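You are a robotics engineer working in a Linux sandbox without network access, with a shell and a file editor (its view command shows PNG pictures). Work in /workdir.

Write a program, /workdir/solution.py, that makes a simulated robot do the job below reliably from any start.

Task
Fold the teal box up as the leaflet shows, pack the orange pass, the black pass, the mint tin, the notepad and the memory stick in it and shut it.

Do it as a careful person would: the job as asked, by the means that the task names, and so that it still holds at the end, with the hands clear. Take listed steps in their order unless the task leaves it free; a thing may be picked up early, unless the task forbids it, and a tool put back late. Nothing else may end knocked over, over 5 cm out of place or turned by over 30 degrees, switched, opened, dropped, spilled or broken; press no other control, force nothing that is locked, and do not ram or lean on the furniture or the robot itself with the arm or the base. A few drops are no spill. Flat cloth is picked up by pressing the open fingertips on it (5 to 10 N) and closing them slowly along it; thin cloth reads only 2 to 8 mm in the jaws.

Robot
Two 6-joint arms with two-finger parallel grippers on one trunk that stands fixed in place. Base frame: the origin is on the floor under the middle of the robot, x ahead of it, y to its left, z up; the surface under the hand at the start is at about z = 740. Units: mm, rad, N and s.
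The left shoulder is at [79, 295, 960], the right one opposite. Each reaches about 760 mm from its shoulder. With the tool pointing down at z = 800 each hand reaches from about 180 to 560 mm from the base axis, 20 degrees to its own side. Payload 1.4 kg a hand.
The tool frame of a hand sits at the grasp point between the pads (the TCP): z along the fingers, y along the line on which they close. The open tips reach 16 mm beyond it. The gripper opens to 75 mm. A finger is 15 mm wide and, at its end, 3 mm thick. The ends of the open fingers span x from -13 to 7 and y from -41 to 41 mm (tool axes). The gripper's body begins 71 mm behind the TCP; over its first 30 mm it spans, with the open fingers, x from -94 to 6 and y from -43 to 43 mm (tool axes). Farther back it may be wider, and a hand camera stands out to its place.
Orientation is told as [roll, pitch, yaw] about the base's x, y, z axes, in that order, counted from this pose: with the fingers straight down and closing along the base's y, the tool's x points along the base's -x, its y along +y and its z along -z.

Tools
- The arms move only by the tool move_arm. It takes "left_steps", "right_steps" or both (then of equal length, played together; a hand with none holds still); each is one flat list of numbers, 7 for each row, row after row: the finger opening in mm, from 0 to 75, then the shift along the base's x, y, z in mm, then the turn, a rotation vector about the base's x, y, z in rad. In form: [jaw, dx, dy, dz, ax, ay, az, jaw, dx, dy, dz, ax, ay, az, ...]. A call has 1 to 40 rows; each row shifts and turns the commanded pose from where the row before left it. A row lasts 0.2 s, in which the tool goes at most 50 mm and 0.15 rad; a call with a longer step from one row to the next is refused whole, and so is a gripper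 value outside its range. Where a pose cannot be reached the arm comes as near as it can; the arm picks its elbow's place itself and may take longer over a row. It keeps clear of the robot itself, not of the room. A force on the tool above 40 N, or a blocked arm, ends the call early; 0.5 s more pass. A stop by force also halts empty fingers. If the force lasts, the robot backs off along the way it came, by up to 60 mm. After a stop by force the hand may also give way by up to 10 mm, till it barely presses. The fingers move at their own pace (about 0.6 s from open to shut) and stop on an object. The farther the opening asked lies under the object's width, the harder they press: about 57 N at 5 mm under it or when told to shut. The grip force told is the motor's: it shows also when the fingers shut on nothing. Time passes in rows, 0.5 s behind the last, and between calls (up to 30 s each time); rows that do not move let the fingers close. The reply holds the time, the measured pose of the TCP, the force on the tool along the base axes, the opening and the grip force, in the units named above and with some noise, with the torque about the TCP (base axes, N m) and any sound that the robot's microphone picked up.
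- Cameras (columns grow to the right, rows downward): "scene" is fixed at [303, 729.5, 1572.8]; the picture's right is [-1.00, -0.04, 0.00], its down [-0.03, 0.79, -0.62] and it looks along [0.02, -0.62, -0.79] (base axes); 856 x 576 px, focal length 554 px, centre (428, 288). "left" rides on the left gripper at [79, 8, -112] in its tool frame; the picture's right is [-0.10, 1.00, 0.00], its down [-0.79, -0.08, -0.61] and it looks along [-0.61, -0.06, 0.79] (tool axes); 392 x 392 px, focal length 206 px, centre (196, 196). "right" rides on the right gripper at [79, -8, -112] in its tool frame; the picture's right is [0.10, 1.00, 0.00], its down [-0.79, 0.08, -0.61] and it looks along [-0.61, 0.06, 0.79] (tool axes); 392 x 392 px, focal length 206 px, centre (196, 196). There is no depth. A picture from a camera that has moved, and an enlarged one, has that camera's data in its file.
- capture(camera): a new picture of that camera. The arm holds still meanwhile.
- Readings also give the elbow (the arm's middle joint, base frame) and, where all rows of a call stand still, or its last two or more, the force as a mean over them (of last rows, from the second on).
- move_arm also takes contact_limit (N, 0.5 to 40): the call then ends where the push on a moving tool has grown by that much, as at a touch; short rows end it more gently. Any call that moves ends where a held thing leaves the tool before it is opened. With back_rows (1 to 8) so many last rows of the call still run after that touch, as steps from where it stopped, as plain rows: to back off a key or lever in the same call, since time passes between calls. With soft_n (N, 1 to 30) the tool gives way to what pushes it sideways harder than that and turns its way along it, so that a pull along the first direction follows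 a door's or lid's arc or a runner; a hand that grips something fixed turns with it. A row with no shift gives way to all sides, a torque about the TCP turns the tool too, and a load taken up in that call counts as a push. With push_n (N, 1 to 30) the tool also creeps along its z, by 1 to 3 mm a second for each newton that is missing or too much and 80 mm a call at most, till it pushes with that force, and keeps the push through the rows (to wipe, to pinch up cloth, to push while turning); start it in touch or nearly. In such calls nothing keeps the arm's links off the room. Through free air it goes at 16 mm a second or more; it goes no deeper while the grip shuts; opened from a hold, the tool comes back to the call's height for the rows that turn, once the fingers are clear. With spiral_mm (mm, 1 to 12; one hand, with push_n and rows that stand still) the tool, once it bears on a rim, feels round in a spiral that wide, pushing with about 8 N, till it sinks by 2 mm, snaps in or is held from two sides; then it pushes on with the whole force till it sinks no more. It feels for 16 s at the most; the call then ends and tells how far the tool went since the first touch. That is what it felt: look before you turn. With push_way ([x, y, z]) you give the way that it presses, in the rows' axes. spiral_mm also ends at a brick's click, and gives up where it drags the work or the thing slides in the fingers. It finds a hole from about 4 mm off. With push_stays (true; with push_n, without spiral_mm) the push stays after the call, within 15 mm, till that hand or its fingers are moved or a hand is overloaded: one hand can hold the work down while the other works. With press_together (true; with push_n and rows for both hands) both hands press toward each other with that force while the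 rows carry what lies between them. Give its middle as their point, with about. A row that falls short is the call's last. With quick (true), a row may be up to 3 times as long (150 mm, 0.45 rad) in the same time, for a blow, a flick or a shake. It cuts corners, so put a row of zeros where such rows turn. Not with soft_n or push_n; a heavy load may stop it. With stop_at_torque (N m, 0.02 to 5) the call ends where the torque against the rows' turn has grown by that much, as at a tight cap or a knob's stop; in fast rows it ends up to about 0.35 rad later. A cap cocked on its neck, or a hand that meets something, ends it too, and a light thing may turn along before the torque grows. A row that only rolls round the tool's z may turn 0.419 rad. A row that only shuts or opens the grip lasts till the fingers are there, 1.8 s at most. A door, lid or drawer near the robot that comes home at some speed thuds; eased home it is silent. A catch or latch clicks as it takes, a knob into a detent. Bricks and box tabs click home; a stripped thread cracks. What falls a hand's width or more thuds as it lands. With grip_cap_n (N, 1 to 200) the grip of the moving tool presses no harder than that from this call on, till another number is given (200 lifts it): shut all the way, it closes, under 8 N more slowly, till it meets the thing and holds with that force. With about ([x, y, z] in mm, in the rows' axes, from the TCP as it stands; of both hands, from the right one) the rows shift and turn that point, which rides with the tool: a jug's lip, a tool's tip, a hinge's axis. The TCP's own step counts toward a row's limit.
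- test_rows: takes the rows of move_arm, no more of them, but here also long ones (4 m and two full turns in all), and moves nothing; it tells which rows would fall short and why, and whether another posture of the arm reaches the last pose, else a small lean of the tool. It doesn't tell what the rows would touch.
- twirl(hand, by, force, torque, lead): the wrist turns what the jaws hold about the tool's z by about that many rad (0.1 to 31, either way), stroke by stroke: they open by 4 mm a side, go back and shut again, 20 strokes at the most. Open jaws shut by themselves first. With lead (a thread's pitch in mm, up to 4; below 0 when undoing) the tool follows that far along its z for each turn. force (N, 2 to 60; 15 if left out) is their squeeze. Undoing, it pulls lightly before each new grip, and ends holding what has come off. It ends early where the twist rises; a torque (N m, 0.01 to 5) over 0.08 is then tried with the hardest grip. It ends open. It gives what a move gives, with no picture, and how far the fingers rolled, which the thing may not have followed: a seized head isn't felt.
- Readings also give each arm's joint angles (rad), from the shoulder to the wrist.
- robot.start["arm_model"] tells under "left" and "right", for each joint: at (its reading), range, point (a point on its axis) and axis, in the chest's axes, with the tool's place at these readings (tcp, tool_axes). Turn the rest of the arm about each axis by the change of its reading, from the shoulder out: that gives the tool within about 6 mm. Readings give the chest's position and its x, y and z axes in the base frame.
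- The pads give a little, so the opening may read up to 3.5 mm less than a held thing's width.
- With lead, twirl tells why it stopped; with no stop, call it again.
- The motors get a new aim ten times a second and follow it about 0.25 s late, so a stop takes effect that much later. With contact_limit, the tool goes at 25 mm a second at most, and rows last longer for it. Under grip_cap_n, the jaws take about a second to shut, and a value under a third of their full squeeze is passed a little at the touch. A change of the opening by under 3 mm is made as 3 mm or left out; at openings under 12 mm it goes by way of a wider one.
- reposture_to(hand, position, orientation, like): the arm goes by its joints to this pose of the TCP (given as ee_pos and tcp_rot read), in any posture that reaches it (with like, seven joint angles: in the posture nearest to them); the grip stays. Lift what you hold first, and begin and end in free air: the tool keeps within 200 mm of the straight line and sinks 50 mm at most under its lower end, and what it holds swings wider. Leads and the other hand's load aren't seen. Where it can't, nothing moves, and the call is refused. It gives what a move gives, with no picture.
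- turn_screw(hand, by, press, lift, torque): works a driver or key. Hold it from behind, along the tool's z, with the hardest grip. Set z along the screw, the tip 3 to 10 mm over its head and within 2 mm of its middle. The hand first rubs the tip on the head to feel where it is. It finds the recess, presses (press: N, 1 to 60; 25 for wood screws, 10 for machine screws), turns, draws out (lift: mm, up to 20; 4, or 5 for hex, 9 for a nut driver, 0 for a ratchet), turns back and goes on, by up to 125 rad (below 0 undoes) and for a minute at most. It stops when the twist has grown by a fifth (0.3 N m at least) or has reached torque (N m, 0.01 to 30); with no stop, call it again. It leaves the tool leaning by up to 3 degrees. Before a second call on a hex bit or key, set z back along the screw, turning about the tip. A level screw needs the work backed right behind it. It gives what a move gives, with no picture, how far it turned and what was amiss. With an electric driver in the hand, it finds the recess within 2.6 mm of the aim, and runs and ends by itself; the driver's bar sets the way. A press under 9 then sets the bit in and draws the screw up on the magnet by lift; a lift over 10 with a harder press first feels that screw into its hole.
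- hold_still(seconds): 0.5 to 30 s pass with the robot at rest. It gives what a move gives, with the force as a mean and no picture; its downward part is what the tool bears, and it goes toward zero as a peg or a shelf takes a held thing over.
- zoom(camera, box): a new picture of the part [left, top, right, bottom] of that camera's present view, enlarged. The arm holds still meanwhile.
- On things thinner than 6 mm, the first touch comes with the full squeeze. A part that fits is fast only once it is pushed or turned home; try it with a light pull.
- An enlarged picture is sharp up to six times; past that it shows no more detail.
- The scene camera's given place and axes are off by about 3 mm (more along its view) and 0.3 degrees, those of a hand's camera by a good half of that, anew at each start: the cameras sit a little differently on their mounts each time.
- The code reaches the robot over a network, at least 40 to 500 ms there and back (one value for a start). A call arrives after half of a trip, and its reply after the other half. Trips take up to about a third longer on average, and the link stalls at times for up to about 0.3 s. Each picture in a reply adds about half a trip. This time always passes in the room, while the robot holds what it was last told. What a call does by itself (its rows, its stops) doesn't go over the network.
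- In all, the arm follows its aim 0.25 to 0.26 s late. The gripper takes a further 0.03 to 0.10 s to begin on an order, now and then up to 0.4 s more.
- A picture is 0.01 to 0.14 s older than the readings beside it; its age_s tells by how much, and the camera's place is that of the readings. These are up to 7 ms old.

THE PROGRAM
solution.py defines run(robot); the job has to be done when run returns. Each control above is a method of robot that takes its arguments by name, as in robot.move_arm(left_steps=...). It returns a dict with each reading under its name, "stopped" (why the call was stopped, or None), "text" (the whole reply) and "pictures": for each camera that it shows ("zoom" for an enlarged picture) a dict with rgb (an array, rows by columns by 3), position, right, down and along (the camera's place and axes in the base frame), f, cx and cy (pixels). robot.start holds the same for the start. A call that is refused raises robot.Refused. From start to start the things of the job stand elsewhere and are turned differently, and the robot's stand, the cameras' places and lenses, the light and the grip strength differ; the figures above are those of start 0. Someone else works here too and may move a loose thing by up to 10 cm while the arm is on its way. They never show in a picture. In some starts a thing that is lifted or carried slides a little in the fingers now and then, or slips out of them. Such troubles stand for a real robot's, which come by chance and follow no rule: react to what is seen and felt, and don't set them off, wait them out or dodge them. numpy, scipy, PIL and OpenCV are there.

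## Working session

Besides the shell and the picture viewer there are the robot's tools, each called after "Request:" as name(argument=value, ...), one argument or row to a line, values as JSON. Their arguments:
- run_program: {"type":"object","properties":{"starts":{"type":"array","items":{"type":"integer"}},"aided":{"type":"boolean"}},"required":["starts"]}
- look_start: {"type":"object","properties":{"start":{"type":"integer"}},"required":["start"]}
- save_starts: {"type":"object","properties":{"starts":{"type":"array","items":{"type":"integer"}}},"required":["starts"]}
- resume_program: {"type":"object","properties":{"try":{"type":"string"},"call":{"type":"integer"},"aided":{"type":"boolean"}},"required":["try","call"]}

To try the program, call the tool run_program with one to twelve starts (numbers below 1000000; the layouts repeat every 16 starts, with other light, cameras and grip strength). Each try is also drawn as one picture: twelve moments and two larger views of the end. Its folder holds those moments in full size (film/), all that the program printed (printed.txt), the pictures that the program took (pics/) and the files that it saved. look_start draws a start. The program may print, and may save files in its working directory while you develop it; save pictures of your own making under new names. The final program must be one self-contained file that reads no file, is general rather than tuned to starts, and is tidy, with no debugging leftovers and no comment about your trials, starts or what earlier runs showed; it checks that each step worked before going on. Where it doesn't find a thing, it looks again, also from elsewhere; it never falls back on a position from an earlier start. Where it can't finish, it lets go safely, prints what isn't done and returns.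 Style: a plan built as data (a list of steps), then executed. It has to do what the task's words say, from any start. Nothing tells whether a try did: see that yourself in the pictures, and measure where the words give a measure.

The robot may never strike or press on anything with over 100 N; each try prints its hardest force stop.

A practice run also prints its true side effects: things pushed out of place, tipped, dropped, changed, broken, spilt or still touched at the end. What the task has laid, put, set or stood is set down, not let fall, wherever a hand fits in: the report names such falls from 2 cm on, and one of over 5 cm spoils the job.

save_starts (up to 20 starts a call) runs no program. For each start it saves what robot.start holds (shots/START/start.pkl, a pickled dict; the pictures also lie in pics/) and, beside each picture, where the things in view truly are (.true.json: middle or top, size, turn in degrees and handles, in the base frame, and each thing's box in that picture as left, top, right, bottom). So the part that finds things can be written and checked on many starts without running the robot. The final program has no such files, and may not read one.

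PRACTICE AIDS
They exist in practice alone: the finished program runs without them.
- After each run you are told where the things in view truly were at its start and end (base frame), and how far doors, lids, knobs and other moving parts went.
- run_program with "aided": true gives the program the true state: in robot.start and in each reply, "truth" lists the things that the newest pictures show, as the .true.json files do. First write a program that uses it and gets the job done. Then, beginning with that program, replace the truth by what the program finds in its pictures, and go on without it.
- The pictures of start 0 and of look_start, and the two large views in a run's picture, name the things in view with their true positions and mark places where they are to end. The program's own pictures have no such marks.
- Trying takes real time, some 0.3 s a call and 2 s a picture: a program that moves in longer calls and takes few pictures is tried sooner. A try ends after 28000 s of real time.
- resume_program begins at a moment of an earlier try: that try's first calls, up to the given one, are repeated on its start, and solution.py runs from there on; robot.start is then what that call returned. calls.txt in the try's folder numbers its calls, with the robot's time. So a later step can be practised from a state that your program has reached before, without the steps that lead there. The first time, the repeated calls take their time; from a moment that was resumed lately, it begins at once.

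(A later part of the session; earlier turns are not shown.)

```bash
cd /workdir/dev; cat work.py
```

```text
# ---------------------------------------------------------------- getting the box and the hands ready

class Job:
    """The robot at its table."""

    def __init__(self, robot):
        self.body, self.room = Body(robot), Room(Box(HOME))
        self.hands = Hands(self.body, self.room)
        self.eyes = Eyes(self.hands)
        self.content = 0.0
        self.done, self.ahead, self.chosen, self.failed = [], [], [], []

    def settle(self, step):
        """The best strokes for a step. Where the arms lack room for it or for those ahead, the box is slid first."""
        for slides_left in range(4, -1, -1):
            box, tasks = Box(HOME, self.room.box.angles), []
            for coming in {id(coming): coming for coming in [step] + self.ahead}.values():
                tasks.append(coming.ways(box, self.room))
                box = box.folded(coming.result)
            for ways in filter(None, tasks[0]):
                ways.dislikes += [0.4 * self.failed.count(stroke.how) for stroke in ways.strokes]
            here = [self.hands.best(*task, self.room.box.frame @ inv(HOME)) for task in tasks]
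            score = min(map(score_of, here)) if self.room.safe(self.room.box.frame) > 0 else -1
            flat = self.room.box.angles["back wall"] < 6
            frame = self.better_place(tasks, score) if score < self.content and slides_left and flat else None
            say(" settle", np.round([h[0] for h in here], 2).tolist(), *[f"{s.hand[0]}{s.how}" for s in here[0][1]], "" if frame is None else xyyaw(frame))
            if frame is None:
                break
            self.slide(frame)
            self.content = 0.08 * slides_left
        if not here[0][1]:
            raise Trouble("the arms have no room")
        self.content, self.ahead, self.chosen = min(here[0][0] - 0.15, 0.3), [], [stroke.how for stroke in here[0][1]]
        return here[0][1]

    def path_to(self, frame):
        """The box's states on its way to a frame."""
        box, middle = self.room.box, pose((0, 110, 0))
        return [box] + [Box(step @ inv(middle), box.angles) for step in between(box.frame @ middle, frame @ middle, 40, 0.2, 2)]

    def better_place(self, tasks, score):
        """The frame at which the box best suits some tasks, if getting it there is worth it."""
        room, hands, options = self.room, self.hands, []
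        square = np.pi * np.round(yaw_of(room.box.frame) / np.pi)
        things = {name: footprint(name, frame) for name, frame in room.things.items() if frame[2, 3] == TABLE}
        for x, y, yaw in grid(range(335, 520, 20), range(-180, 181, 30), np.radians((-20, -10, 0, 10, 20))):
            frame = flat_pose(x, y, square + yaw)
            if room.safe(frame) > 20 and distance(room.box.frame, frame, 0) < 220 and distance(room.box.frame, frame) > 10:
                near = [name for name, points in things.items() if room.box.distances(put(room.box.frame @ inv(frame), points)).min() < 16]
                cost = 0.06 + distance(room.box.frame, frame, 250) / 1000 + 0.2 * len(near)
                options += [(1 - cost, cost, frame)] * ("leaflet" not in near)
        for ways in filter(None, sum(tasks, ())):
            options = [(min(hope, hands.hope(ways, frame @ inv(HOME)) - cost), cost, frame) for hope, cost, frame in options]
            options = [option for option in options if option[0] > max(score, -0.4)]
        best = (score, None)
        for k, (hope, cost, frame) in enumerate(sorted(options, key=score_of, reverse=True)):
            if hope < best[0] + 0.05 or k >= (16 if best[0] > 0.2 else 150):
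                break
            cleared = room.in_the_way(self.path_to(frame)[1:])
            for task in tasks:
                if hope > best[0] + 0.05:
                    hope = min(hope, hands.best(*task, frame @ inv(HOME), cleared)[0] - cost)
            if hope > best[0] + 0.05 and all(self.free_spots(name, self.path_to(frame)) for name in cleared):
                best = (hope, frame)
        return best[1]

    def slide(self, frame):
        """Slides the box to a frame, with one hand pressed on its floor and the other on its lid."""
        hands = self.hands
        for name in self.room.in_the_way(self.path_to(frame)[1:]):
            self.eyes.inspect(name)
            self.bring(name, self.path_to(frame))
        boxes = self.path_to(frame)
        score, pair = hands.best(presses("lid", grid((-60, 0, 60), (200, 275)), boxes, 9, 4),
                                 presses("floor", grid((-55, 0, 55), (-45, 10)), boxes, 9, 4), np.eye(4))
        say(" slide", round(score, 2), *[f"{s.hand[0]}{s.how}" for s in pair])
        if not pair or self.room.in_the_way(boxes[1:], 3):
            raise Trouble("the hands can't slide the box")
        hands.arrive({s.hand: s.come[0].pose for s in pair}, dict.fromkeys(HANDS, 0))
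        hands.together({s.hand: s.press[0].landing() for s in pair})
        for k in [*range(1, len(boxes)), -1, -1, -1]:
            ends = {s.hand: (hands.arm[s.hand].goal, s.press[k].pose) for s in pair}
            rows = max(distance(*poses, 0) for poses in ends.values()) // 8 + 1
            if k > 0 or max(np.hypot(*hands.lag(hand)[:2]) for hand in HANDS) > 4:
                for hand, arm in hands.arm.items():
                    arm.trim[:2] += np.clip(0.8 * hands.lag(hand)[:2], -10, 10)
                hands.together({s.hand: [s.press[k]._replace(pose=p, pace=12) for p in between(*ends[s.hand], 99, 9, rows)] for s in pair})
        for arm in hands.arm.values():
            arm.trim = np.zeros(6)
        hands.together({s.hand: [s.press[-1]._replace(push=s.press[0].push)] * 2 + s.press[-1].lifting() + [s.press[-1].hover(85)] for s in pair})
        self.room.box = boxes[-1]
        self.eyes.see()

    def approach(self, step):
        """Takes the hands over the start of a step's strokes, and gives the strokes as aimed by a look from there."""
        strokes = self.settle(step)
        for _ in range(3):
            planned, goals = self.room.box, {s.hand: s.come[0].pose for s in strokes}
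            far = lambda: max(distance(self.hands.arm[s.hand].goal, goals[s.hand]) for s in strokes) > 60
            unseen = far()
            self.hands.only(goals, {s.hand: s.jaw for s in strokes})
            if unseen:
                self.eyes.see()
            if np.abs(self.room.box.corners() - planned.corners()).max() > 14:
                strokes = self.settle(step)
            elif not far():
                break
        self.hands.only({s.hand: s.come[0].pose for s in strokes}, {s.hand: s.jaw for s in strokes})
        return [s.placed(s.hand, self.eyes.move_for(s.hand)) for s in strokes]

    def take_hold(self, step):
        """Has one hand hold the box and takes the other to its work."""
        work, hold = self.approach(step)
        point = hold.press[0]
        if hold.jaw:
            shut = point._replace(jaw=1)
            self.hands.follow(hold.hand, hold.come + [point.clear(FREE, 10)] * 2 + [shut.clear(FREE)] * 6 + [shut], grip_cap_n=20)
        else:
            self.hands.follow(hold.hand, hold.come + point.landing())
        self.hands.follow(work.hand, work.come)
        return work, hold

    def let_go(self, work, hold):
        self.hands.relax(work.hand, work.leave)
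        point = hold.press[0]
        self.hands.relax(hold.hand, ([point.clear(FREE)._replace(jaw=hold.jaw)] * 4 if hold.jaw else point.lifting()) + hold.come)

    def suited(self, name, frames, boxes, least):
        """The best of some frames for a thing, in easy reach and clear of the box in some states, each with a dislike."""
        room, spots = self.room, []
        for frame in frames:
            points = footprint(name, frame)
            others = min(off_block(points, thing, SIZES[other]).min() for other, thing in room.things.items() if other != name)
            from_box = min(box.distances(points).min() for box in boxes)
            if min(others, from_box) > least and frame[0, 3] >= max(room.edge + 40, 260) and room.span[0] <= frame[1, 3] <= room.span[1]:
                spots.append((frame, (max(130 - from_box, 0) + max(50 - others, 0) + max(stretch(frame) - 490, 0)) / 150 + abs(frame[0, 3] - 400) / 700))
        return sorted(spots, key=lambda spot: spot[1])[:5]

    def free_spots(self, name, boxes):
        """Frames on the table to which a thing may be carried, each with a dislike."""
        now = self.room.things[name]
        arm = self.hands.arm[nearer(now[:3, 3])]
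        places = grid(range(270, 565, 25), arm.side * np.arange(max(np.multiply(self.room.span, arm.side)), 150, -35))
        spots = []
        for turn in (0, -0.6, 0.6, np.pi / 2):
            frames = [flat_pose(*place, yaw_of(now) + turn + np.radians(bearing(arm, place) - bearing(arm, now[:, 3]))) for place in places]
            spots += [(frame, dislike + abs(turn) / 5) for frame, dislike in self.suited(name, [f for f in frames if stretch(f) < 520], boxes, 20)]
        return spots

    def bring(self, name, boxes=None):
        """Puts a thing where it is easy to take, clear of the box; one that no hand can grip is drawn along the table."""
        hands, room, frame = self.hands, self.room, self.room.things[name]
        boxes = boxes or [room.box.folded({"back wall": 0, "lid": 0})]
        if not self.carry(name, self.free_spots(name, boxes)) and frame[2, 3] == TABLE:
            goals = self.suited(name, [pose(80 * rot(turn * UP)[:, 0]) @ frame for turn in np.radians(range(0, 360, 30))], boxes, 8)[:3]
            heading = bearing(hands.arm[nearer(frame[:3, 3])], frame[:, 3])
            for work in hands.best(drags(room.box, name, frame, heading, goals), None, np.eye(4))[1] if goals else ():
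                say(" drag", name, work.how)
                hands.only({work.hand: work.come[0].pose}, {work.hand: 0})
                top, end = work.press
                hands.follow(work.hand, top.landing() + [end] + end.lifting() + [end.hover()])
                room.things[name] = pose(gap(top.pose, end.pose)[:3] * (1, 1, 0)) @ frame

    def carry(self, name, goals):
        """Carries a thing to one of some frames. Tells whether a hand had room for that."""
        hands, room, eyes = self.hands, self.room, self.eyes
        packed = {other: frame for other, frame in room.things.items() if frame[2, 3] > TABLE and other != name}
        ways = carries(room.box, name, room.things[name], goals, packed.items()) if goals else None
        strokes = hands.best(ways, None, np.eye(4), packed)[1] if ways else []
        if not strokes:
            return False
        (work,) = strokes
        hand, arm, (width, goal) = work.hand, hands.arm[work.hand], work.how
        say(" carry", name, hand, width, "lean", np.degrees(np.arccos(-work.take[0].pose[2, 2])).round(), xyyaw(goal).round())
        take, up = self.pick(name, work)
        lay, over, other = work.lay[0], work.over[0], hands.arm[OTHER[hand]]
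        load = put(inv(take.pose), footprint(name, room.things[name]))
        path = hands.route(hand, up.pose, over.pose, width, balls(other, other.goal, 75)[0], load, [name])[1]
        if self.body.move({hand: [up._replace(pace=8)] + [Point(step, pace=25) for step in path] + [over]}):
            self.body.anchor(hand)
            lay, over, goal = take, up, room.things[name]
        elif goal[2, 3] > TABLE:
            planned = room.box.frame
            eyes.see(visits=0)
            goal, lay = room.box.frame @ inv(planned) @ goal, lay.placed(eyes.move_for(hand, planned))
        hands.follow(hand, [over, lay.clear(24 * UP, 10)])
        arm.trim[:2] += np.clip(hands.lag(hand)[:2], -4, 4)
        hands.follow(hand, [lay.clear(9 * UP, 6), lay._replace(pace=3), lay])
        if arm.width < width - 9:
            raise Trouble(f"the {name} slipped out")
        room.things[name] = goal
        room.laid.add(name)
        lay = lay.clear(-UP * min(hands.lag(hand)[2] + 1, 0))
        hands.follow(hand, [lay] + [lay._replace(jaw=arm.width + 8)] * 4)
        hands.follow(hand, [lay.clear(20 * UP, 6), over, over.hover(95)._replace(jaw=75)])
        view = eyes.take(hand)
        for other in packed:
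            eyes.spot(other, view)
        if not eyes.spot(name, view):
            eyes.inspect(name)
        return True

    def pick(self, name, work):
        """Grips a thing after a last look at it. Gives the point of the grip, and one above it."""
        hands, room, (width, _) = self.hands, self.room, work.how
        planned = room.things[name]
        hands.only({work.hand: work.come[0].pose}, {work.hand: 75})
        self.eyes.spot(name, self.eyes.take(work.hand), 0.8)
        seen = min((room.things[name] @ pose(r=rot(half * UP)) for half in (0, np.pi)), key=lambda frame: distance(frame, planned))
        if distance(seen, planned, 50) > 15:
            raise Trouble(f"the {name} has moved")
        take, up = (point.placed(seen @ inv(planned)) for point in work.take + work.come)
        wide = min(width + (10 if seen[2, 3] > TABLE else 24), 75)
        room.laid.discard(name)
        hands.follow(work.hand, [point._replace(jaw=wide) for point in (up, up, take.clear(22 * UP), take.clear(FREE, 4), take.clear(FREE))])
        hands.follow(work.hand, [take.clear(FREE)._replace(jaw=0)] * 7, grip_cap_n=10)
        say("  grip", hands.arm[work.hand].width, hands.lag(work.hand).round())
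        if abs(hands.arm[work.hand].width - width) > 7:
            raise Trouble(f"the {name} isn't gripped as meant")
        return take, up if seen[2, 3] > TABLE else take.hover(36)


# ---------------------------------------------------------------- the steps

@dataclass
class Step:
    """Something to do to a part of the box, or to a thing. Ahead counts the later steps that the box's place should suit too."""
    name: str
    peak: float = 0
    enough: float = 0
    ahead: int = 0
    tries = 6

    @property
    def names(self):
        return FRONT[1:] if self.name == "wall top" else (self.name,)

    @property
    def result(self):
        return dict.fromkeys(self.names, (rest_after(self.peak) + 4) / len(self.names))

    @property
    def ranges(self):
        return {self.names: (0, rest_after(self.peak) + 16)}

    def lack(self, room):
        """By how much the step falls short of being done."""
        return self.enough - sum(room.box.angles[name] for name in self.names)

    def check(self, job, expected):
        job.room.box = job.room.box.folded(expected)
        angles = job.room.box.angles
        job.eyes.see({names: limits for names, limits in self.ranges.items() if angles.get(names, 0) < limits[1] + 30})


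class Fold(Step):
    """One hand lifts a short panel by its edge, stroke by stroke, and then bends it over."""
    tries, squeezes = 20, (12, 15, 9, 18)

    def ways(self, box, room):
        strokes, flat = [], box.folded(dict.fromkeys(self.names, 0))
        straight = [y for x, y in PANELS[self.names[-1]][3] if x == LENGTH[self.names[-1]]]
        for how in grid((-90, 90), (-20, -12, 0, 12, 20), (-26, -13, 0, 13, 26) if self.name == "wall top" else (-40, -20, 0, 20, 40)):
< truncated lines 266-426 >
...state.poses["inner wall"][:3, 2]
                tip = put(state.poses["inner wall"], (spot, side * 45, -CARD / 2))
                across = r[:, 1] * np.sign(r[:, 1] @ outward)
                wall = state.poses[self.name]
                to_rim = put(wall, (LENGTH[self.name], 0, -CARD / 2)) - tip
                width = min(max(to_rim @ across, to_rim @ wall[:3, 2] / min(across @ wall[:3, 2], -0.3)) + slack, 75)
                heel = vec(-np.clip(20 * r[2, 0], -6, 6), -np.sign(r[:, 1] @ outward) * (width / 2 + 3 * np.clip((110 - bend) / 40, 0, 1)), 16)
                push = 5 * (bend > 80) * (normal if slack > 10 else normal * UP) - 7 * (least > 90 and 70 < angle < 90) * outward
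                roll.append(Point(at(tip, r, heel), push, 5, state, normal, width))
            # the fingertips' place and height, their swing outward and along the wall, the pace, the jaws
            astride = [Point(at(put(crease, (out, side * 45, height)), leaning(crease, yaw, swing, side * tilt)), FREE, pace, done, FREE, jaw, PALM)
                       for out, height, swing, tilt, pace, jaw in ((0, 12, 11, 0, 3, 6.5), (-3.4, 10, 0, 0, 1, 6.5), (-3.4, 14, 0, 0, 6, 13),
                       (-3.4, 18, 0, 10, 6, 13), (-3.4, 23, 0, 21, 6, 13), (-3.4, 18, 0, 21, 6, None), (-3.4, 24, 0, 21, 6, 24))]
            first = roll[0].clear(-15 * roll[0].way * (1, 1, 0))
            strokes.append(Stroke(75, (*FRONT, "left front ear", "right front ear", "palm"), 0, (yaw,), come=[first.hover(125), first], roll=roll,
                                  pinch=astride[:2], tilt=astride[2:5], seat=astride[5:6], leave=astride[6:] * 3 + [astride[6].hover(95)]))
        return Ways(strokes), floor_holds(box, done)

    def do(self, job):
        work, hold = job.take_hold(self)
        hands, hand, arm = job.hands, work.hand, job.hands.arm[work.hand]
        hands.follow(hand, work.roll, grip_cap_n=20)
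        say("  roll", arm.width, *map(tangle, FRONT), hands.lag(hand).round())
        for again in (False, True, True):
            if 14 <= arm.width < 30 or not again:
                hands.follow(hand, [work.pinch[0]._replace(jaw=arm.width + 12)] * 4 * again + work.pinch[:1] * 4, grip_cap_n=36)
                say("  swung", arm.width, *map(tangle, FRONT), hands.lag(hand).round())
                hands.follow(hand, work.pinch[1:] * 3)
                say("  pinch", arm.width, *map(tangle, FRONT), hands.lag(hand).round())
        if arm.width < 14 and hands.lag(hand)[2] > -27:
            hands.follow(hand, [work.pinch[1]._replace(jaw=13)] * 3)
            hands.follow(hand, work.tilt)
            self.seat(hands, arm, work.seat[0])
        else:
            work.leave = [work.roll[-1].clear(FREE)._replace(jaw=75)] * 4 + work.come[:1]
        job.let_go(work, hold)
        self.check(job, {self.name: 55, "wall top": 50, "inner wall": 50})

    def seat(self, hands, arm, point):
        """Presses the wall's top till the tabs click, while a light grip keeps them over their slots."""
        def press(jaw, cap):
            raised = point.clear(5 * UP, 6)
            hands.follow(arm.hand, [raised] + [raised._replace(jaw=13)] * 3 + [raised._replace(jaw=jaw)] * 5, grip_cap_n=cap)
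            hands.follow(arm.hand, [point._replace(push=-force * UP) for force in (0, 24, 24, 28, 28, 31, 31, 0)])
            say("  seat", jaw, arm.width, arm.squeeze, *map(tangle, FRONT), hands.body.heard)

        for jaw, cap in [(6.5, 12), (8.8, 36), (0, 12)] * 4:
            if hands.body.heard.count("click") < 2:
                press(jaw, cap)
        press(10, 36)

    def check(self, job, expected):
        if "click" in job.body.heard:
            job.room.box = job.room.box.folded(LATCHED)
            job.eyes.see()
        else:
            super().check(job, expected)
            if job.room.box.angles[self.name] > 80:
                job.room.box = job.room.box.folded({"wall top": 60, "inner wall": 95})


class RaiseBack(Step):
    """One hand takes the lid by a wing and draws it up, and the back wall with it, so that its crease gives."""
    result = {"back wall": 14, "lid": -3}
    ranges = {"back wall": (0, 45)}

    def ways(self, box, room):
        crease, strokes = box.creases[self.name], []
        for wing, last in grid(("left lid wing", "right lid wing"), (0, 12, 24)):
            def point(back, pull, jaw):
                state = box.folded({self.name: back})
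                r = leaning(crease, 180, np.interp(back, (0, 80), (-15, last)), 0)
                spot = put(state.poses[wing], (30, 8 if "left" in wing else -8, 0))
                return Point(at(spot, r, (0, 0, 6)), state.poses["lid"][:3, :3] @ (pull, 0, pull), 8, state, FREE, jaw)
            first, end = point(box.angles[self.name], 0, 28), point(22, 0, 28)
            lift = [point(back, pull, 1) for back, pull in ((15, 2), (30, 2), (45, 2), (self.peak, 2), (40, 0), (22, 0))]
            strokes.append(Stroke(28, [wing], (24 - last) / 150, (wing, last), come=[first.clear(-60 * first.pose[:3, 2]), first],
                                  lift=lift, leave=[end] * 4 + [end.clear(-70 * end.pose[:3, 2])]))
        return Ways(strokes), floor_holds(box, lift[3].box, 20, grid((-60, 0, 60), (-35, 0)))

    def do(self, job):
        work, hold = job.take_hold(self)
        job.hands.follow(work.hand, [work.come[-1]._replace(jaw=1)] * 5, grip_cap_n=20)
        job.hands.follow(work.hand, work.lift)
        job.let_go(work, hold)
        self.check(job, self.result)


@dataclass
class Fetch:
    """A thing that lies at the end of the arms' reach is put nearer."""
    name: str
    ahead, tries, result = 0, 5, {}

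    def lack(self, room):
        return float(stretch(room.things[self.name]) > 535)

    def do(self, job):
        job.eyes.inspect(self.name)
        job.bring(self.name)
        job.eyes.inspect(self.name)

    def check(self, job, expected):
        job.eyes.see()
        job.eyes.inspect(self.name)


@dataclass
class Pack(Fetch):
    """A hand lays a thing on the box's floor, at a place and a yaw of the box's axes, clear of the lid's wings and flap."""
    place: tuple
    yaw: float
    tries = 8

    def goals(self, frame):
        return [(frame @ pose((*self.place, CARD), rot(np.radians(self.yaw + half) * UP)), 0) for half in (0, 180)]

    def ways(self, box, room):
        goals = self.goals(box.frame)
        return carries(box, self.name, goals[0][0], goals[:1], hands=[nearer(room.things[self.name][:3, 3])]), None

    def lack(self, room):
        u, v, _ = put(inv(room.box.frame), footprint(self.name, room.things[self.name])).T
        return max(np.abs(u).max() - 94, -76 - v.min(), v.max() - 88, self.name not in room.laid)

    def do(self, job):
        def spare(frame):
            points = footprint(self.name, self.goals(frame)[0][0])
            return min([6] + [off_block(points, room.things[other], size).min() for other in room.laid - {self.name} for size in blocks(other)])

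        room = job.room
        job.eyes.inspect(self.name)
        frames = [room.box.frame @ pose((aside, 0, 0)) for aside in range(-6, 7, 2)]
        if not job.carry(self.name, self.goals(max(frames, key=lambda frame: spare(frame) - distance(frame, room.box.frame) / 3))):
            job.bring(self.name)


class Shut(Step):
    """One hand pushes the back wall up and the lid over, and backs the wall with its second finger.
    The other hand holds the front wall, then tucks the flap in behind it."""
    result = dict.fromkeys(("back wall", "lid", "lid flap", "left lid wing", "right lid wing", "left back ear", "right back ear"), 91)
    ranges = {("back wall", "lid"): (0, 184), "back wall": (0, 92), "lid": (-10, 94)}
    names, tries = ("back wall", "lid"), 1

    def ways(self, box, room):
        return Ways(list(self.swings(box))), Ways(list(self.tucks(box)))

    def swings(self, box):
        crease, now = box.creases["back wall"], (box.angles["back wall"], box.angles["lid"])
        # the back wall's angle, the lid's, how far from the lid's end the fingertip is, the jaws
        stiff = [(30, 0, 26, 0), (50, 7, 32, 0), (70, 10, 38, 0), (88, 12, 42, 0), (90, 18, 70, 25), (90, 28, 95, 50), (90, 43, 111, 75)]
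        stiff = [(*now, np.interp(sum(now), (10, 100), (22, 42)), 0)] + [step for step in stiff if step[0] + step[1] > sum(now) + 10]
        limp = [(*now, 145, 0), (max(now[0], 70), now[1], 145, 0), (92, 55, 145, 0), (91, 55, 130, 25), (90, 55, 115, 50)]
        steps, behind, palm = (stiff, 50, []) if now[1] < 12 else (limp, 130, ["palm"])
        for how in grid((-90, 90), (-18, 0, 18), (-40, 0, 40)):
            yaw, tilt, along = how
            r = leaning(crease, yaw, -33, tilt)
            swing = [lid_point(box, r, along, *step) for step in steps + [(90, 57, 111, 75), (90, 64, 111, 75)]]
            shut = [lid_point(box, r, along, 90, lid, 111, jaw) for lid, jaw in ((64, 65), (69, 68), (74, 68), (79, 71), (83, 71), (91, 75))]
            first, far = (swing[0].clear(back * crease[:3, 0]) for back in (20, behind))
            yield Stroke(0, list(self.result)[:5] + palm, abs(tilt) / 100 + abs(along) / 500, how, come=[far.hover(115), far, first], swing=swing, shut=shut)

    def tucks(self, box):
        front, rest = box.creases["front wall"], min(box.angles["lid flap"], 84)
        # the lid's angle, the flap's, the fingertips' gap from it, the pace
        bending = [(64, rest, 34, 10), (64, rest, 10, 6), (64, rest + 10, 0, 4), (64, 100, 0, 3), (64, 114, 0, 3), (69, 114, 0, 4), (74, 112, 0, 4), (79, 106, 0, 4)]
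        for how in grid((-90, 90), (-18, 0, 18), (-45, 0, 45)):
            yaw, tilt, along = how
            r, bend = leaning(front, yaw, -47, tilt), []
            for lid, angle, off, pace in bending:
                flap = box.folded({"back wall": 90, "lid": lid, "lid flap": angle}).poses["lid flap"]
                bend.append(Point(at(put(flap, (26 + off / 4, -along, -2 - off)), r), (angle - rest) / 6 * flap[:3, 2], pace, box))
            press = Point(tiptoe(put(front, (-3.6, along, 55.5)), r), -15 * UP, 8, box)
            up, last, *leave = [Point(at(put(front, (out, along, height)), r), -force * front[:3, 0], pace, box)
                                for out, height, force, pace in ((28, 72, 0, 10), (-12, 61, 2, 2.5), (8, 66.5, 0, 4), (58, 98, 0, 15))]
            yield Stroke(0, (*FRONT, "left front ear", "right front ear"), abs(tilt) / 100 + abs(along) / 500, how,
                         come=[press.hover(100)], rise=[up, bend[0]], bend=bend[1:5], tuck=bend[5:] + [last], leave=leave, press=[press])

    def do(self, job):
        work, hold = job.take_hold(self)
        hands = job.hands
        hands.follow(work.hand, work.swing)
        say("  swing", lstate(), hands.lag(work.hand).round())
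        tucked = hands.lag(work.hand)[2] > -14 and self.tuck(job, work, hold)
        hands.follow(hold.hand, hold.leave)
        if tucked:
            hands.follow(work.hand, work.shut[-1:] + [work.shut[-1]._replace(push=-12 * UP)] * 2)
            job.body.wait(12)
            say("  91", lstate(), hands.lag(work.hand).round())
            hands.relax(work.hand, work.shut[-1].lifting())
        hands.relax(work.hand, [point.clear(FREE) for point in (work.come + work.swing)[::-1]])
        self.check(job, self.result if tucked else {"back wall": 35, "lid": 30})

    def tuck(self, job, work, hold):
        """Bends the flap in and brings the lid down; where the flap stands on the wall, it is pushed farther. Tells if it went in."""
        def squeeze(lid, flap):
            hands.together({work.hand: [lid._replace(push=lid.push - 0.7 * flap.push * (1, 1, 0))], hold.hand: [flap]})
            say("  tuck", lstate(), hands.lag(work.hand).round(), hands.lag(hold.hand).round())

        hands = job.hands
        hands.trace(work.hand, work.swing[-1], 1)
        say("  tuck", lstate(), hands.lag(work.hand).round(), hands.arm[work.hand].trim[:3])
        hands.follow(hold.hand, [hold.press[0].clear(3 * UP)] + hold.rise)
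        for lid, flap in zip(work.shut[:1] * 3 + work.shut, hold.bend + hold.tuck):
            squeeze(lid, flap)
        for more in (4, 8, 12, 16):
            if hands.lag(work.hand)[2] < -6:
                for point in (work.shut[2], lid):
                    squeeze(point, flap.placed(pose(more * unit(flap.push))))
        return hands.lag(work.hand)[2] > -6


PACKING = [
    Pack("orange pass", place=(-55, -21), yaw=0),
    Pack("black pass", place=(55, -21), yaw=0),
    Pack("mint tin", place=(-37, 56), yaw=0),
    Pack("notepad", place=(39, 56), yaw=0),
    Pack("memory stick", place=(0, -10), yaw=90),
]
EARS = [
    Push("left front ear", peak=142, enough=74, ahead=1),
    Push("left back ear", peak=158, enough=87),
    Push("right front ear", peak=137, enough=74, ahead=1),
    Push("right back ear", peak=158, enough=87),
]
WINGS = [
    Fold("right lid wing", peak=157, enough=87),
    Fold("left lid wing", peak=161, enough=87),
]
# A step that comes a second time is looked at afresh, and done again only if it has come undone.
PLAN = [
    *[Fetch(step.name) for step in PACKING],
    Fold("right side", peak=112, enough=50, ahead=1),
    Push("right side", peak=155, enough=86),
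    Fold("left side", peak=112, enough=50, ahead=1),
    Push("left side", peak=155, enough=86),
    *EARS,
    Fold("wall top", peak=112, enough=48, ahead=6),
    *EARS,
    RaiseFront("front wall", peak=80, enough=25),
    RollIn("front wall", enough=265),
    *WINGS,
    Fold("lid flap", peak=133, enough=72),
    *WINGS,
    RaiseBack("back wall", peak=58, enough=8, ahead=11),
    *PACKING,
    *PACKING,
    Shut("lid", enough=174),
]


def run(robot):
    job, plan = Job(robot), copy.deepcopy(PLAN)
    try:
        job.eyes.survey()
        execute(job, plan)
    except Exception as trouble:
        print(f"Not done: {', '.join(f'{type(step).__name__} {step.name}' for step in plan)}; {trouble}.")
        job.hands.retreat()


def execute(job, plan):
    """Takes the steps off the plan as they get done."""
    while plan:
        step = plan[0]
        if stage(job, plan): return  # DEV
        job.content, job.failed = 0.55, []
        job.ahead = [coming for coming in plan[1:1 + step.ahead] if coming not in job.done]
        doubtful = step in job.done
        for _ in range(step.tries):
            try:
                if doubtful:
                    step.check(job, {})
                if step.lack(job.room) <= 0:
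                    break
                doubtful = False
                step.do(job)
            except Trouble:
                say("TROUBLE", sys.exc_info()[1])
                doubtful = True
                job.failed += job.chosen
                job.hands.retreat()
        if step.lack(job.room) > 6:
            raise Trouble(f"the {step.name} doesn't stay as it should")
        job.done.append(plan.pop(0))
    job.hands.only()
```

```bash
cd /workdir/dev; sed -n 260,432p work.py
```

```text
    tries, squeezes = 20, (12, 15, 9, 18)

    def ways(self, box, room):
        strokes, flat = [], box.folded(dict.fromkeys(self.names, 0))
        straight = [y for x, y in PANELS[self.names[-1]][3] if x == LENGTH[self.names[-1]]]
        for how in grid((-90, 90), (-20, -12, 0, 12, 20), (-26, -13, 0, 13, 26) if self.name == "wall top" else (-40, -20, 0, 20, 40)):
            fingers = Straddle(flat, self.name, *how)
            jaw = fingers.length + 14
            land = fingers.land(6, jaw)[-1]
            bend = fingers.rocking(14, jaw)[2:5:2] + [fingers.pry(14, jaw - 4)[-1], fingers.over(12, 120)]
            bend += [fingers.over(44, 125), fingers.over(44, self.peak)] * (self.peak > 120)
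            if min(straight) + 10 < fingers.along < max(straight) - 10:
                strokes.append(Stroke(jaw, [PANELS[self.name][0], *self.names], abs(fingers.lean) / 40 + abs(fingers.along) / 1000, how,
                                      come=[land.hover(80)], bend=[land] + bend))
        return Ways(strokes), None

    def do(self, job):
        (work,) = job.approach(self)
        fingers = Straddle(Box(work.move @ HOME, job.room.box.angles), self.name, *work.how)
        rest = (self.lift if fingers.angle < 52 else self.bend)(job.hands, job.hands.arm[work.hand], fingers)
        job.hands.follow(work.hand, [Point(job.hands.arm[work.hand].goal).hover(70)] + work.come)
        self.check(job, dict.fromkeys(self.names, max(rest, fingers.angle) / len(self.names)))

    def lift(self, hands, arm, fingers):
        back, flat = 14, fingers.angle < 8
        width = back + fingers.span
        *down, met = fingers.meet(back, width)
        hands.follow(arm.hand, down)
        shift = (NUDGE - hands.trace(arm.hand, met, 2)) * met.way
        arm.trim, fingers.box = np.zeros(6), Box(pose(shift) @ fingers.box.frame, fingers.box.angles)
        self.squeezes = self.squeezes[1:] + self.squeezes[:1]
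        for less in (0, 3.2, 6.4):
            stand = fingers.point(back, -3.5 if flat else -1, width - less, press=24 if flat else 21, thrust=3)
            hands.follow(arm.hand, [stand] + [stand._replace(jaw=stand.jaw - 3.2)] * 2, grip_cap_n=self.squeezes[-1] if flat else 15)
            say("  stand", np.linalg.norm(shift).round(1), round(width), arm.width, arm.squeeze, hands.lag(arm.hand).round(), hands.body.reply[arm.hand + "_contact_force"])
            if arm.squeeze > 4 or not flat:
                break
        widths = [round(width), arm.width]  # DEV
        for _ in range(0 if flat else 5):
            if back + 0.6 * fingers.length < arm.width < width + 1:
                width = arm.width - 2
                hands.follow(arm.hand, fingers.rocking(back, arm.width))
                widths.append(arm.width)  # DEV
        upright = arm.width <= back + 0.74 * fingers.length
        if upright:
            hands.follow(arm.hand, [fingers.point(back, -1, width, thrust=2, squeeze=5) for width in np.arange(arm.width, back + 3, -4)])
            widths.append(arm.width)  # DEV
        hands.follow(arm.hand, fingers.pry(back, arm.width, 24 if flat else 19))
        if arm.squeeze > 3:
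            hands.body.wait(5)
        say("  lift", *widths, arm.width, "G", hands.body.reply[arm.hand + "_grip_force"])
        hands.follow(arm.hand, fingers.release(back, 27, arm.width, min(back + fingers.span + 13, 75)))
        return rest_after(112 if upright else fingers.angle + 35)

    def bend(self, hands, arm, fingers):
        back = min(46, 66 - fingers.span)
        closing = [fingers.point(back, 0, width, squeeze=1) for width in np.arange(70, back + 2, -5)]
        over = [fingers.over(back, angle) for angle in np.arange(self.peak, 89, -6)]
        hands.follow(arm.hand, fingers.land(back, 75) + closing + over[::-1] + over[:1] * 2, grip_cap_n=18)
        hands.body.wait(9)
        say("  bend", arm.width, tangle(self.name), "G", hands.body.reply[arm.hand + "_grip_force"])
        hands.follow(arm.hand, over[1::2] + fingers.release(back, 0, back + 2, 75))
        self.peak = min(self.peak + 3, 172)
        return rest_after(self.peak)


class Push(Step):
    """One hand pushes an ear or a raised side far over and keeps it there a while; the other holds the box."""

    @property
    def ears(self):
        return [name for name, panel in PANELS.items() if panel[0] == self.name]

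    @property
    def result(self):
        return super().result | (dict.fromkeys(self.ears, -30) or {PANELS[self.name][0]: 86})

    @property
    def ranges(self):
        bent_back = self.ears or [self.name.replace("front", "back")]
        return dict.fromkeys(bent_back, (-55, 15)) | {self.name: (-45 * ("ear" in self.name), 110)}

    def ways(self, box, room):
        name, strokes = self.name, []
        if "ear" in name:
            box = box.folded({PANELS[name][0]: 85})
            holds = wall_holds(box, PANELS[name][0])
            options = [(tool(yaw, *lean), (40, np.sign(box.poses[name][2, 1]) * 4), lean[0] / 150, (yaw, *lean))
                       for yaw, lean in grid(range(0, 360, 45), [(0, 0)] + grid((18, 28), range(0, 360, 45)))]
        else:
            holds = floor_holds(box, box.folded({name: self.peak}))
            options = [(leaning(box.creases[name], yaw, -lean, tilt), (40, along), (abs(tilt) + abs(lean - 10)) / 150 + abs(abs(yaw) - 90) / 300, (yaw, lean, tilt, along))
                       for yaw, lean, tilt, along in grid((-120, -90, -60, 60, 90, 120), (-10, 0, 10, 20), (-18, 0, 18), (-45, 0, 45))]
        for r, spot, dislike, how in options:
            push = pushing(box, name, self.peak, r, spot)
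            after = sprung(box, push[-1].box)
            back = [point.clear(FREE, 10) for point in pushing(after.folded({name: after.angles[name] - 10}), name, self.peak, r, spot, 3)[2::-1]]
            first, last = (point.clear(-14 * unit(point.way * (1, 1, 0))) for point in (push[0], back[-1]))
            strokes.append(Stroke(0, [name], dislike, how, come=[first.hover(85), first], push=push, leave=back + [last, last.hover(85)]))
        return Ways(strokes), holds

    def do(self, job):
        work, hold = job.take_hold(self)
        job.hands.follow(work.hand, work.push[:-2])
        job.hands.trace(work.hand, work.push[-2])
        short = job.hands.trace(work.hand, work.push[-1], 1)
        job.body.wait(11)
        say("  push", self.peak, tangle(self.name), "short", round(short, 1), "trim", job.hands.arm[work.hand].trim[:3].round())
        job.let_go(work, hold)
        self.check(job, self.result)
        if self.lack(job.room) < 15:
            self.peak = min(self.peak + 4 + self.lack(job.room), 168)


class RaiseFront(Step):
    """One hand takes the inner wall and draws the front wall up by it."""
    ranges = {"front wall": (0, 90), FRONT[1:]: (10, 120)}

    def ways(self, box, room):
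        crease, strokes = box.creases[self.name], []
        front, slope = box.angles[self.name], sum(box.angles[name] for name in FRONT)
        for how in grid((-90, 90), (-18, 0, 18), (-25, 0, 25), (105, 115, 125)):
            yaw, tilt, along, last = how

            def point(front, slope, pull, jaw):
                state = box.folded({self.name: front} | dict.fromkeys(FRONT[1:], (slope - front) / 2))
                grip = at(put(state.poses["inner wall"], (34, along, 0)), leaning(crease, yaw, slope - 90, tilt))
                return Point(grip, state.poses[self.name][:3, :3] @ (pull / 2, 0, pull), 6, state, state.poses[self.name][:3, 2], jaw)
            first, end = point(front, slope, 0, 26), point(self.result[self.name], 90, 0, 26)
            lift = [point(angle, np.interp(angle, (0, self.peak), (90, last)), 4, 1) for angle in np.linspace(front, self.peak, 6)[1:]]
            above = first.clear(-45 * first.pose[:3, 2])
            strokes.append(Stroke(26, FRONT, abs(tilt) / 100 + (125 - last) / 150, how, come=[above.hover(), above], reach=[first],
                                  lift=lift, leave=[end._replace(jaw=1)] + [end] * 4 + [end.hover(115)]))
        return Ways(strokes), floor_holds(box, lift[-1].box, 20)

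    def do(self, job):
        work, hold = job.take_hold(self)
        job.hands.follow(work.hand, work.reach + [work.reach[0]._replace(jaw=1)] * 5 + work.lift[:-1], grip_cap_n=20)
        short = job.hands.trace(work.hand, work.lift[-1], 2)
        say("  front", *map(tangle, FRONT), "short", round(short, 1), job.hands.arm[work.hand].width)
        job.let_go(work, hold)
        self.check(job, self.result)


class RollIn(Step):
    """One finger rolls the inner wall over the ears while the other backs the front wall; the palm presses the tabs home."""
    result, names, tries = LATCHED, FRONT, 9
    ranges = {"front wall": (20, 95), FRONT[1:]: (30, 170)}

    def ways(self, box, room):
        crease, strokes = box.creases[self.name], []
        outward, done = crease[:3, 0], box.folded(self.result)
        front, least = box.angles[self.name], box.angles["wall top"] + box.angles["inner wall"]
        # the front wall's angle, the bend of its top, the spot on the inner wall, the tool's lean, the other finger's gap
        stiff = [(front, least, 22, 25, 70), ((front + 80) / 2, (least + 80) / 2, 22, 25, 70), (80, 80, 22, 25, 70), (80, 100, 22, 25, 35), (87, 100, 22, 22, 1)]
        limp = [(90, 78, 30, 33, 0), (90, 100, 22, 22, 1)]
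        steps = (stiff if least < 66 else limp) + [(89, 118, 28, 15, 1), (90, 135, 33, 8, 2), (90, 148, 40, -2, 1), (90, 153, 46, -11, 0)]
        for yaw in (-90, 90):
            side, roll = np.sign(leaning(crease, yaw, 0, 0)[:, 0] @ crease[:3, 1]), []
            for angle in np.linspace(front, 90, 4) if 66 <= least < 150 else ():
                state, r = box.folded({self.name: angle}), leaning(crease, yaw, -35, 0)
                wall, heel = state.poses[self.name], vec(0, np.sign(r[:, 1] @ outward) * 37.5, 16)
                roll.append(Point(at(put(wall, (46, side * 45, -CARD / 2)), r, heel), 3 * wall[:3, 2], 5, state, -outward, 75))
            for angle, bend, spot, lean, slack in steps if least < 150 else [(90, least, 40, 0, 25), steps[-1]]:
                bend = max(bend, least if least > 150 else min(least, 184 - angle))
                state = box.folded({self.name: angle, "wall top": bend / 2, "inner wall": bend / 2})
                r, normal = leaning(crease, yaw, -lean, 0), state.poses["inner wall"][:3, 2]
                tip = put(state.poses["inner wall"], (spot, side * 45, -CARD / 2))
                across = r[:, 1] * np.sign(r[:, 1] @ outward)
                wall = state.poses[self.name]
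                to_rim = put(wall, (LENGTH[self.name], 0, -CARD / 2)) - tip
                width = min(max(to_rim @ across, to_rim @ wall[:3, 2] / min(across @ wall[:3, 2], -0.3)) + slack, 75)
                heel = vec(-np.clip(20 * r[2, 0], -6, 6), -np.sign(r[:, 1] @ outward) * (width / 2 + 3 * np.clip((110 - bend) / 40, 0, 1)), 16)
```

```bash
cd /workdir/dev; cat ways.py; cat box.py
```

```text
# ---------------------------------------------------------------- ways to work on the box

PALM = vec(-98, 0, -62)
NUDGE = 3.0


def leaning(crease, yaw, out, along):
    """The tool turned by yaw in a level crease's axes, its fingers swung outward and along the crease (degrees)."""
    return crease[:3, :3] @ rot((0, -np.radians(out), 0)) @ rot((np.radians(along), 0, 0)) @ tool(yaw)


def standing(point, r):
    """The pose in which the closed fingers stand on a point."""
    return at(point + UP * (16 * r[2, 2] - (FINGER_EDGES @ r[2]).min()), r)


def tiptoe(point, r):
    """The pose in which the lowest edge of the closed fingers stands on a point."""
    heights = FINGER_EDGES @ r[2]
    return at(point, r, np.average(FINGER_EDGES, 0, np.exp(2 * (heights.min() - heights))))


def touching(box, name, r, tip, way):
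    """The pose in which the closed fingers, slid back along way from the place tip, just touch a panel."""
    edges = FINGER_EDGES @ r.T
    origin = tip - r[:, 2] * 16
    origin[2] = tip[2] - edges[:, 2].min()
    panel = inv(box.poses[name])
    d = panel[:3, :3] @ way
    t = (BOUNDS[NAMES.index(name)][:, None] - put(panel, origin + edges)) / np.where(np.abs(d) < 1e-6, 1e-6, d)
    enter, leave = t.min(0).max(1), t.max(0).min(1)
    return pose(origin + way * (leave[enter < leave].max() if (enter < leave).any() else 0), r)


def presses(panel, spots, boxes, force, drag=0.0):
    """Ways to press the closed fingers on spots of a flat panel while the box goes through some states."""
    strokes = []
    for yaw, lean in grid(range(0, 360, 45), [(0, 0)] + grid((18, 34), range(0, 360, 45))):
        upright = standing(CARD * UP, tool(yaw, *lean))
        for spot in spots:
            poses = [box.frame @ pose((*spot, 0)) @ upright for box in boxes]
            ways = [FREE] + [unit(b[:3, 3] - a[:3, 3]) for a, b in zip(poses, poses[1:])]
            points = [Point(p, drag * way - force * UP, 8, box) for p, way, box in zip(poses, ways, boxes)]
            strokes.append(Stroke(0, [panel], lean[0] / 400, (*spot, yaw, *lean), come=[points[0].hover()], press=points))
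    return Ways(strokes)


def floor_holds(before, after, force=14, spots=grid((-72, -25, 25, 72), (-55, 0, 55))):
    return presses("floor", spots, [before, after], force)


def wall_holds(box, name):
    """Ways to hold a side between the jaws."""
    strokes = []
    for how in grid((-90, 90), (-32, -16, 0, 16, 32), (-70, -50, 50, 70)):
        yaw, tilt, along = how
        grip = Point(at(put(box.poses[name], (26, along, 0)), leaning(box.creases[name], yaw, box.angles[name] - 90, tilt)), -6 * UP, 10, box)
        strokes.append(Stroke(26, [name], abs(tilt) / 400, how, come=[grip.hover(80)], press=[grip]))
    return Ways(strokes)


class Straddle:
    """Open fingers over a short panel: one stands on its parent, back from the crease, the other moves the panel."""

    def __init__(self, box, name, yaw, lean, along):
        self.box, self.name, self.yaw, self.lean, self.along = box, name, yaw, lean, along
        self.names = FRONT[1:] if name == "wall top" else (name,)
        self.length = sum(LENGTH[name] for name in self.names)
        self.angle = max(sum(box.angles[name] for name in self.names), 0)
        self.span = self.length * np.cos(np.radians(self.angle))

    def point(self, back, swing, width, angle=None, press=21.0, thrust=0.0, squeeze=0.0, rock=0.0):
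        crease = self.box.creases[self.name]
        r = leaning(crease, self.yaw, swing, self.lean + rock)
        heel = vec(-np.clip(20 * r[2, 0] * np.cos(np.radians(swing)), -6, 6), -np.sign(r[:, 1] @ crease[:3, 0]) * (width / 2 + 3), 16)
        state = self.box if angle is None else self.box.folded(dict.fromkeys(self.names, angle / len(self.names)))
        return Point(at(put(crease, (-back - 3, self.along, CARD / 2)), r, heel), -press * UP - thrust * crease[:3, 0], 8,
                     state, -crease[:3, 0], width - squeeze, heel)

    def land(self, back, width):
        return self.point(back, -1, width).landing()

    def meet(self, back, width):
        """Sets the outer fingertip on the table and draws it up against the panel's edge."""
        near, far = (self.point(back + more, -6, width, press=3, thrust=thrust) for more, thrust in ((-9, 0), (NUDGE, 2)))
        raised = pose(UP * ((width + 6) * np.sin(np.radians(6)) - CARD))
        near, far = (point.placed(raised)._replace(contact=point.contact * (1, -1, 1), pace=4) for point in (near, far))
        return near.landing() + [far]

    def pry(self, back, width, press=24):
        """Lifts the panel by the grip of one pad on its edge."""
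        return [self.point(back, swing, width, self.angle + swing + 6, min(press, 32 - swing / 2), thrust=3, squeeze=9) for swing in range(0, 28, 3)]

    def rocking(self, back, width):
        """Lets the gripped edge walk up the pad."""
        return [self.point(back, -1, width, thrust=2, squeeze=10, rock=rock) for rock in (4, 8, 8, 0, -8, -8, 0, 8, 8, 0, -8, -8, 0, 0)]

    def over(self, back, angle):
        """The point at which the moving finger has pushed the panel past upright to an angle."""
        a = np.radians(angle)
        arc = np.degrees(np.arctan2(0.65 * back * np.sin(a) - CARD * np.cos(a), back + 0.65 * back * np.cos(a)))
        swing = min(angle - 90, 30, arc if angle > 130 else 90)
        width = (CARD / 2 * (1 + np.cos(a)) + back * np.sin(a)) / np.sin(a - np.radians(swing))
        return self.point(back, swing, width, angle, squeeze=2)

    def release(self, back, swing, width, jaw):
        opening = [self.point(back, swing, w, press=16) for w in np.linspace(width, jaw, int(max(jaw - width, 0)) // 9 + 2)[1:]]
        return opening + opening[-1:] + opening[-1].lifting()


def pushing(box, name, peak, r, spot, count=8):
    """The points at which the closed fingers push a panel round, at a spot of it."""
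    points = []
    for angle in np.r_[np.linspace(box.angles[name], peak - 8, count), peak]:
        state = box.folded({name: angle})
        way = state.poses[name][:3, 2]
        force = moment(box, name, angle) / spot[0] + ("side" in name) * np.interp(angle, (135, 150), (0, 11))
        points.append(Point(touching(state, name, r, put(state.poses[name], (*spot, 0)), -way), force * way, 6, state, way))
    return points


def lid_point(box, r, along, back, lid, down, jaw):
    """The point at which the leading finger holds the lid in a state, its tip some way under the lid's end."""
    state = box.folded({"back wall": back, "lid": lid})
    plate, rear = state.poses["lid"], state.frame[:3, 1]
    normal = plate[:3, 2]
    if back + lid < 90:
        tip, way = put(plate, (LENGTH["lid"], along, 0)) - down * UP, rear
    else:
        tip, way = put(plate, (LENGTH["lid"] - down, along, 0)), -normal
    opened = pose(jaw / 2 * r[:, 1] * np.sign(r[:, 1] @ rear))
    push = normal * (1 + jaw / 35) if lid < 60 else -4 * UP
    return Point(opened @ touching(state, "lid", r, tip, way), push, 10 if lid < 60 else 2.5, state, -UP, jaw)


def grips(name):
    """Ways to take a thing: the tool's pose in the thing's axes, the width between the jaws, and a dislike."""
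    length, breadth, _ = SIZES[name]
    # the jaws' yaw, where the fingertips go, the width, a dislike
    if "pass" in name:
        holds = [(0, (0, 0, 10), 21, 0)]
    elif "stick" in name:
        holds = [(0, (x, 0, 7), breadth, 0) for x in (-16, 16)]
    else:
        holds = [(0, (0, 0, 5), breadth, 0), (90, (0, 0, 5), length, 0.1)]
    options = []
    for (yaw, spot, width, dislike), flip, lean, tilt in grid(holds, (0, 180), range(-36, 37, 12), (0, -12, 12)):
        if tilt == 0 if abs(lean) < 30 else "pass" not in name:
            r = rot((0, 0, np.radians(yaw + flip))) @ rot((np.radians(tilt), 0, 0)) @ tool(0, lean)
            options.append((standing(spot + UP * abs(r[2, 1]) * width / 3, r), width, dislike + abs(lean) / 150 + abs(tilt) / 50))
    return options


def carries(box, name, start, goals, neighbours=(), hands=HANDS):
    """Ways to carry a thing from its frame to one of some others, each of them with a dislike."""
    strokes = []
    for (grip, width, dislike), (goal, worse) in grid(grips(name), goals):
        take, lay = (Point(frame @ grip, -2 * UP, 5, box) for frame in (start, goal))
        over = [point.hover(85 if frame[2, 3] > TABLE else 52) for point, frame in ((take, start), (lay, goal))]
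        fingers = hand_balls(lay.pose, width + 7)[:FINGERS]
        room = min([6] + [(off_block(fingers, frame, size) - RADII[:FINGERS]).min() for other, frame in neighbours for size in blocks(other)])
        strokes.append(Stroke(width + 7, [name, "floor"], dislike + worse - room / 40, (width, goal), come=over[:1], take=[take], over=over[1:], lay=[lay]))
    return Ways(strokes, hands)


def drags(box, name, frame, heading, goals):
    """Ways to draw a thing along the table to one of some frames, with the closed fingers on its top."""
    strokes = []
    for (goal, dislike), yaw, lean, aside in grid(goals, range(0, 360, 90), (0, 15, 30, 40, 50, 60), (0, -70, 70)):
        top = Point(tiptoe(put(frame, (0, 0, 18)), tool(heading + aside + yaw, lean, heading + aside)), -6 * UP, 6, box)
        shift = gap(frame, goal)[:3]
        end = top.clear(shift, 6)._replace(push=top.push + 3 * unit(shift))
        strokes.append(Stroke(0, [name], dislike + lean / 300 + abs(aside) / 700, (yaw, lean, aside), come=[top.hover()], press=[top, end]))
    return Ways(strokes)

# ---------------------------------------------------------------- the box

def _mirrored(half):
    return half + [(x, -y) for x, y in half[::-1]]


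_SIDE = _mirrored([(0, 88.3), (52.5, 88.3)])
_EAR = [(0, 23.8), (59.4, 23.8), (59.4, -14), (39.2, -23.8), (0, -23.8)]
_WING = [(0, 80), (10, 77.7), (19.5, 71.7), (27, 62.7), (36, 47.2), (44.2, 32.2), (44.2, -61.5), (0, -78.5)]
_flip = lambda outline: [(x, -y) for x, y in outline[::-1]]
# Each panel: its parent, the middle of its crease and its heading in the parent's axes, and its outline in its own
# axes (x away from the crease, z toward the inside of the box).
PANELS = {
    "floor": (None, (0, 0), 0, _mirrored([(-106.6, 91.6), (106.6, 91.6)])),
    "left side": ("floor", (-106.6, 0), 180, _SIDE),
    "right side": ("floor", (106.6, 0), 0, _SIDE),
    "left front ear": ("left side", (26.7, 88.3), 90, _EAR),
    "right front ear": ("right side", (26.7, -88.3), -90, _flip(_EAR)),
    "left back ear": ("left side", (26.7, -88.3), -90, _flip(_EAR)),
    "right back ear": ("right side", (26.7, 88.3), 90, _EAR),
    "front wall": ("floor", (0, -91.6), -90, _mirrored([(0, 108), (53.4, 108)])),
    "wall top": ("front wall", (53.4, 0), 0, _mirrored([(0, 103.5), (6.7, 103.5)])),
    "inner wall": ("wall top", (6.7, 0), 0, _mirrored([(0, 103.5), (50.3, 100.3)])),
    "back wall": ("floor", (0, 91.7), 90, _mirrored([(0, 108), (52.8, 108)])),
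    "lid": ("back wall", (52.8, 0), 0, _mirrored([(0, 102), (173.2, 102)])),
    "left lid wing": ("lid", (86.7, 102), 90, _WING),
    "right lid wing": ("lid", (86.7, -102), -90, _flip(_WING)),
    "lid flap": ("lid", (173.2, 0), 0, _mirrored([(0, 97.3), (43.8, 85.2)])),
}
NAMES = list(PANELS)
BOUNDS = np.array([[[*np.min(p[3], 0), -CARD / 2], [*np.max(p[3], 0), CARD / 2]] for p in PANELS.values()])
LENGTH = dict(zip(NAMES, BOUNDS[:, 1, 0]))
CORNERS = np.array([np.resize([(x, y, z) for x, y in panel[3] for z in (-1, 1)], (16, 3)) for panel in PANELS.values()])
HOME = flat_pose(0, 0, 0)
FRONT = ("front wall", "wall top", "inner wall")
LATCHED = dict.fromkeys(("front wall", "left side", "right side", "left front ear", "right front ear"), 89.5) | {"wall top": 80, "inner wall": 100}


class Box:
    """Where the box stands, and how far each crease is folded (degrees)."""

    def __init__(self, frame, angles=None):
        self.frame = frame
        self.angles = dict.fromkeys(NAMES, 0.0) | (angles or {})
        self.creases, self.poses = {}, {}
        for name, (parent, (x, y), heading, _) in PANELS.items():
            base = self.poses[parent] if parent else frame @ pose((0, 0, CARD / 2))
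            self.creases[name] = base @ pose((x, y, 0), rot((0, 0, np.radians(heading))))
            self.poses[name] = self.creases[name] @ pose(r=rot((0, -np.radians(self.angles[name]), 0)))
        self.stack = np.array(list(self.poses.values()))
        self.known = {}

    def folded(self, angles):
        angles = self.angles | angles
        key = tuple(angles.values())
            self.known[key] = Box(self.frame, angles)

    @property
    def latched(self):
        return self.angles["wall top"] + self.angles["inner wall"] > 175

    def local(self, points):
        """Each point in each panel's axes."""
        r = self.stack[:, :3, :3]
        return (points @ np.hstack(r)).reshape(*points.shape[:-1], -1, 3) - np.einsum("pj,pjk->pk", self.stack[:, :3, 3], r)

    def corners(self):
        return CORNERS @ np.swapaxes(self.stack[:, :3, :3], 1, 2) + self.stack[:, None, :3, 3]

    def distances(self, points):
        """From each point to each panel."""
        beyond = np.maximum(np.abs(self.local(points) - BOUNDS.mean(1)) - np.ptp(BOUNDS, axis=1) / 2, 0)
        return np.sqrt(np.einsum("...k,...k", beyond, beyond))


def rest_after(peak):
    """The angle to which a crease springs back."""
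    return np.interp(peak, (14, 130, 150, 170), (0, 69.5, 84, 92))


def moment(box, name, angle):
    """What it takes (N mm) to hold a crease at an angle."""
    low, high = BOUNDS[NAMES.index(name), :, 1]
    return 0.023 * (high - low) * (angle - max(box.angles[name], rest_after(angle)))


def sprung(box, loaded):
    """The box after a load is gone."""
    return box.folded({name: max(box.angles[name], rest_after(angle)) for name, angle in loaded.angles.items()})
```

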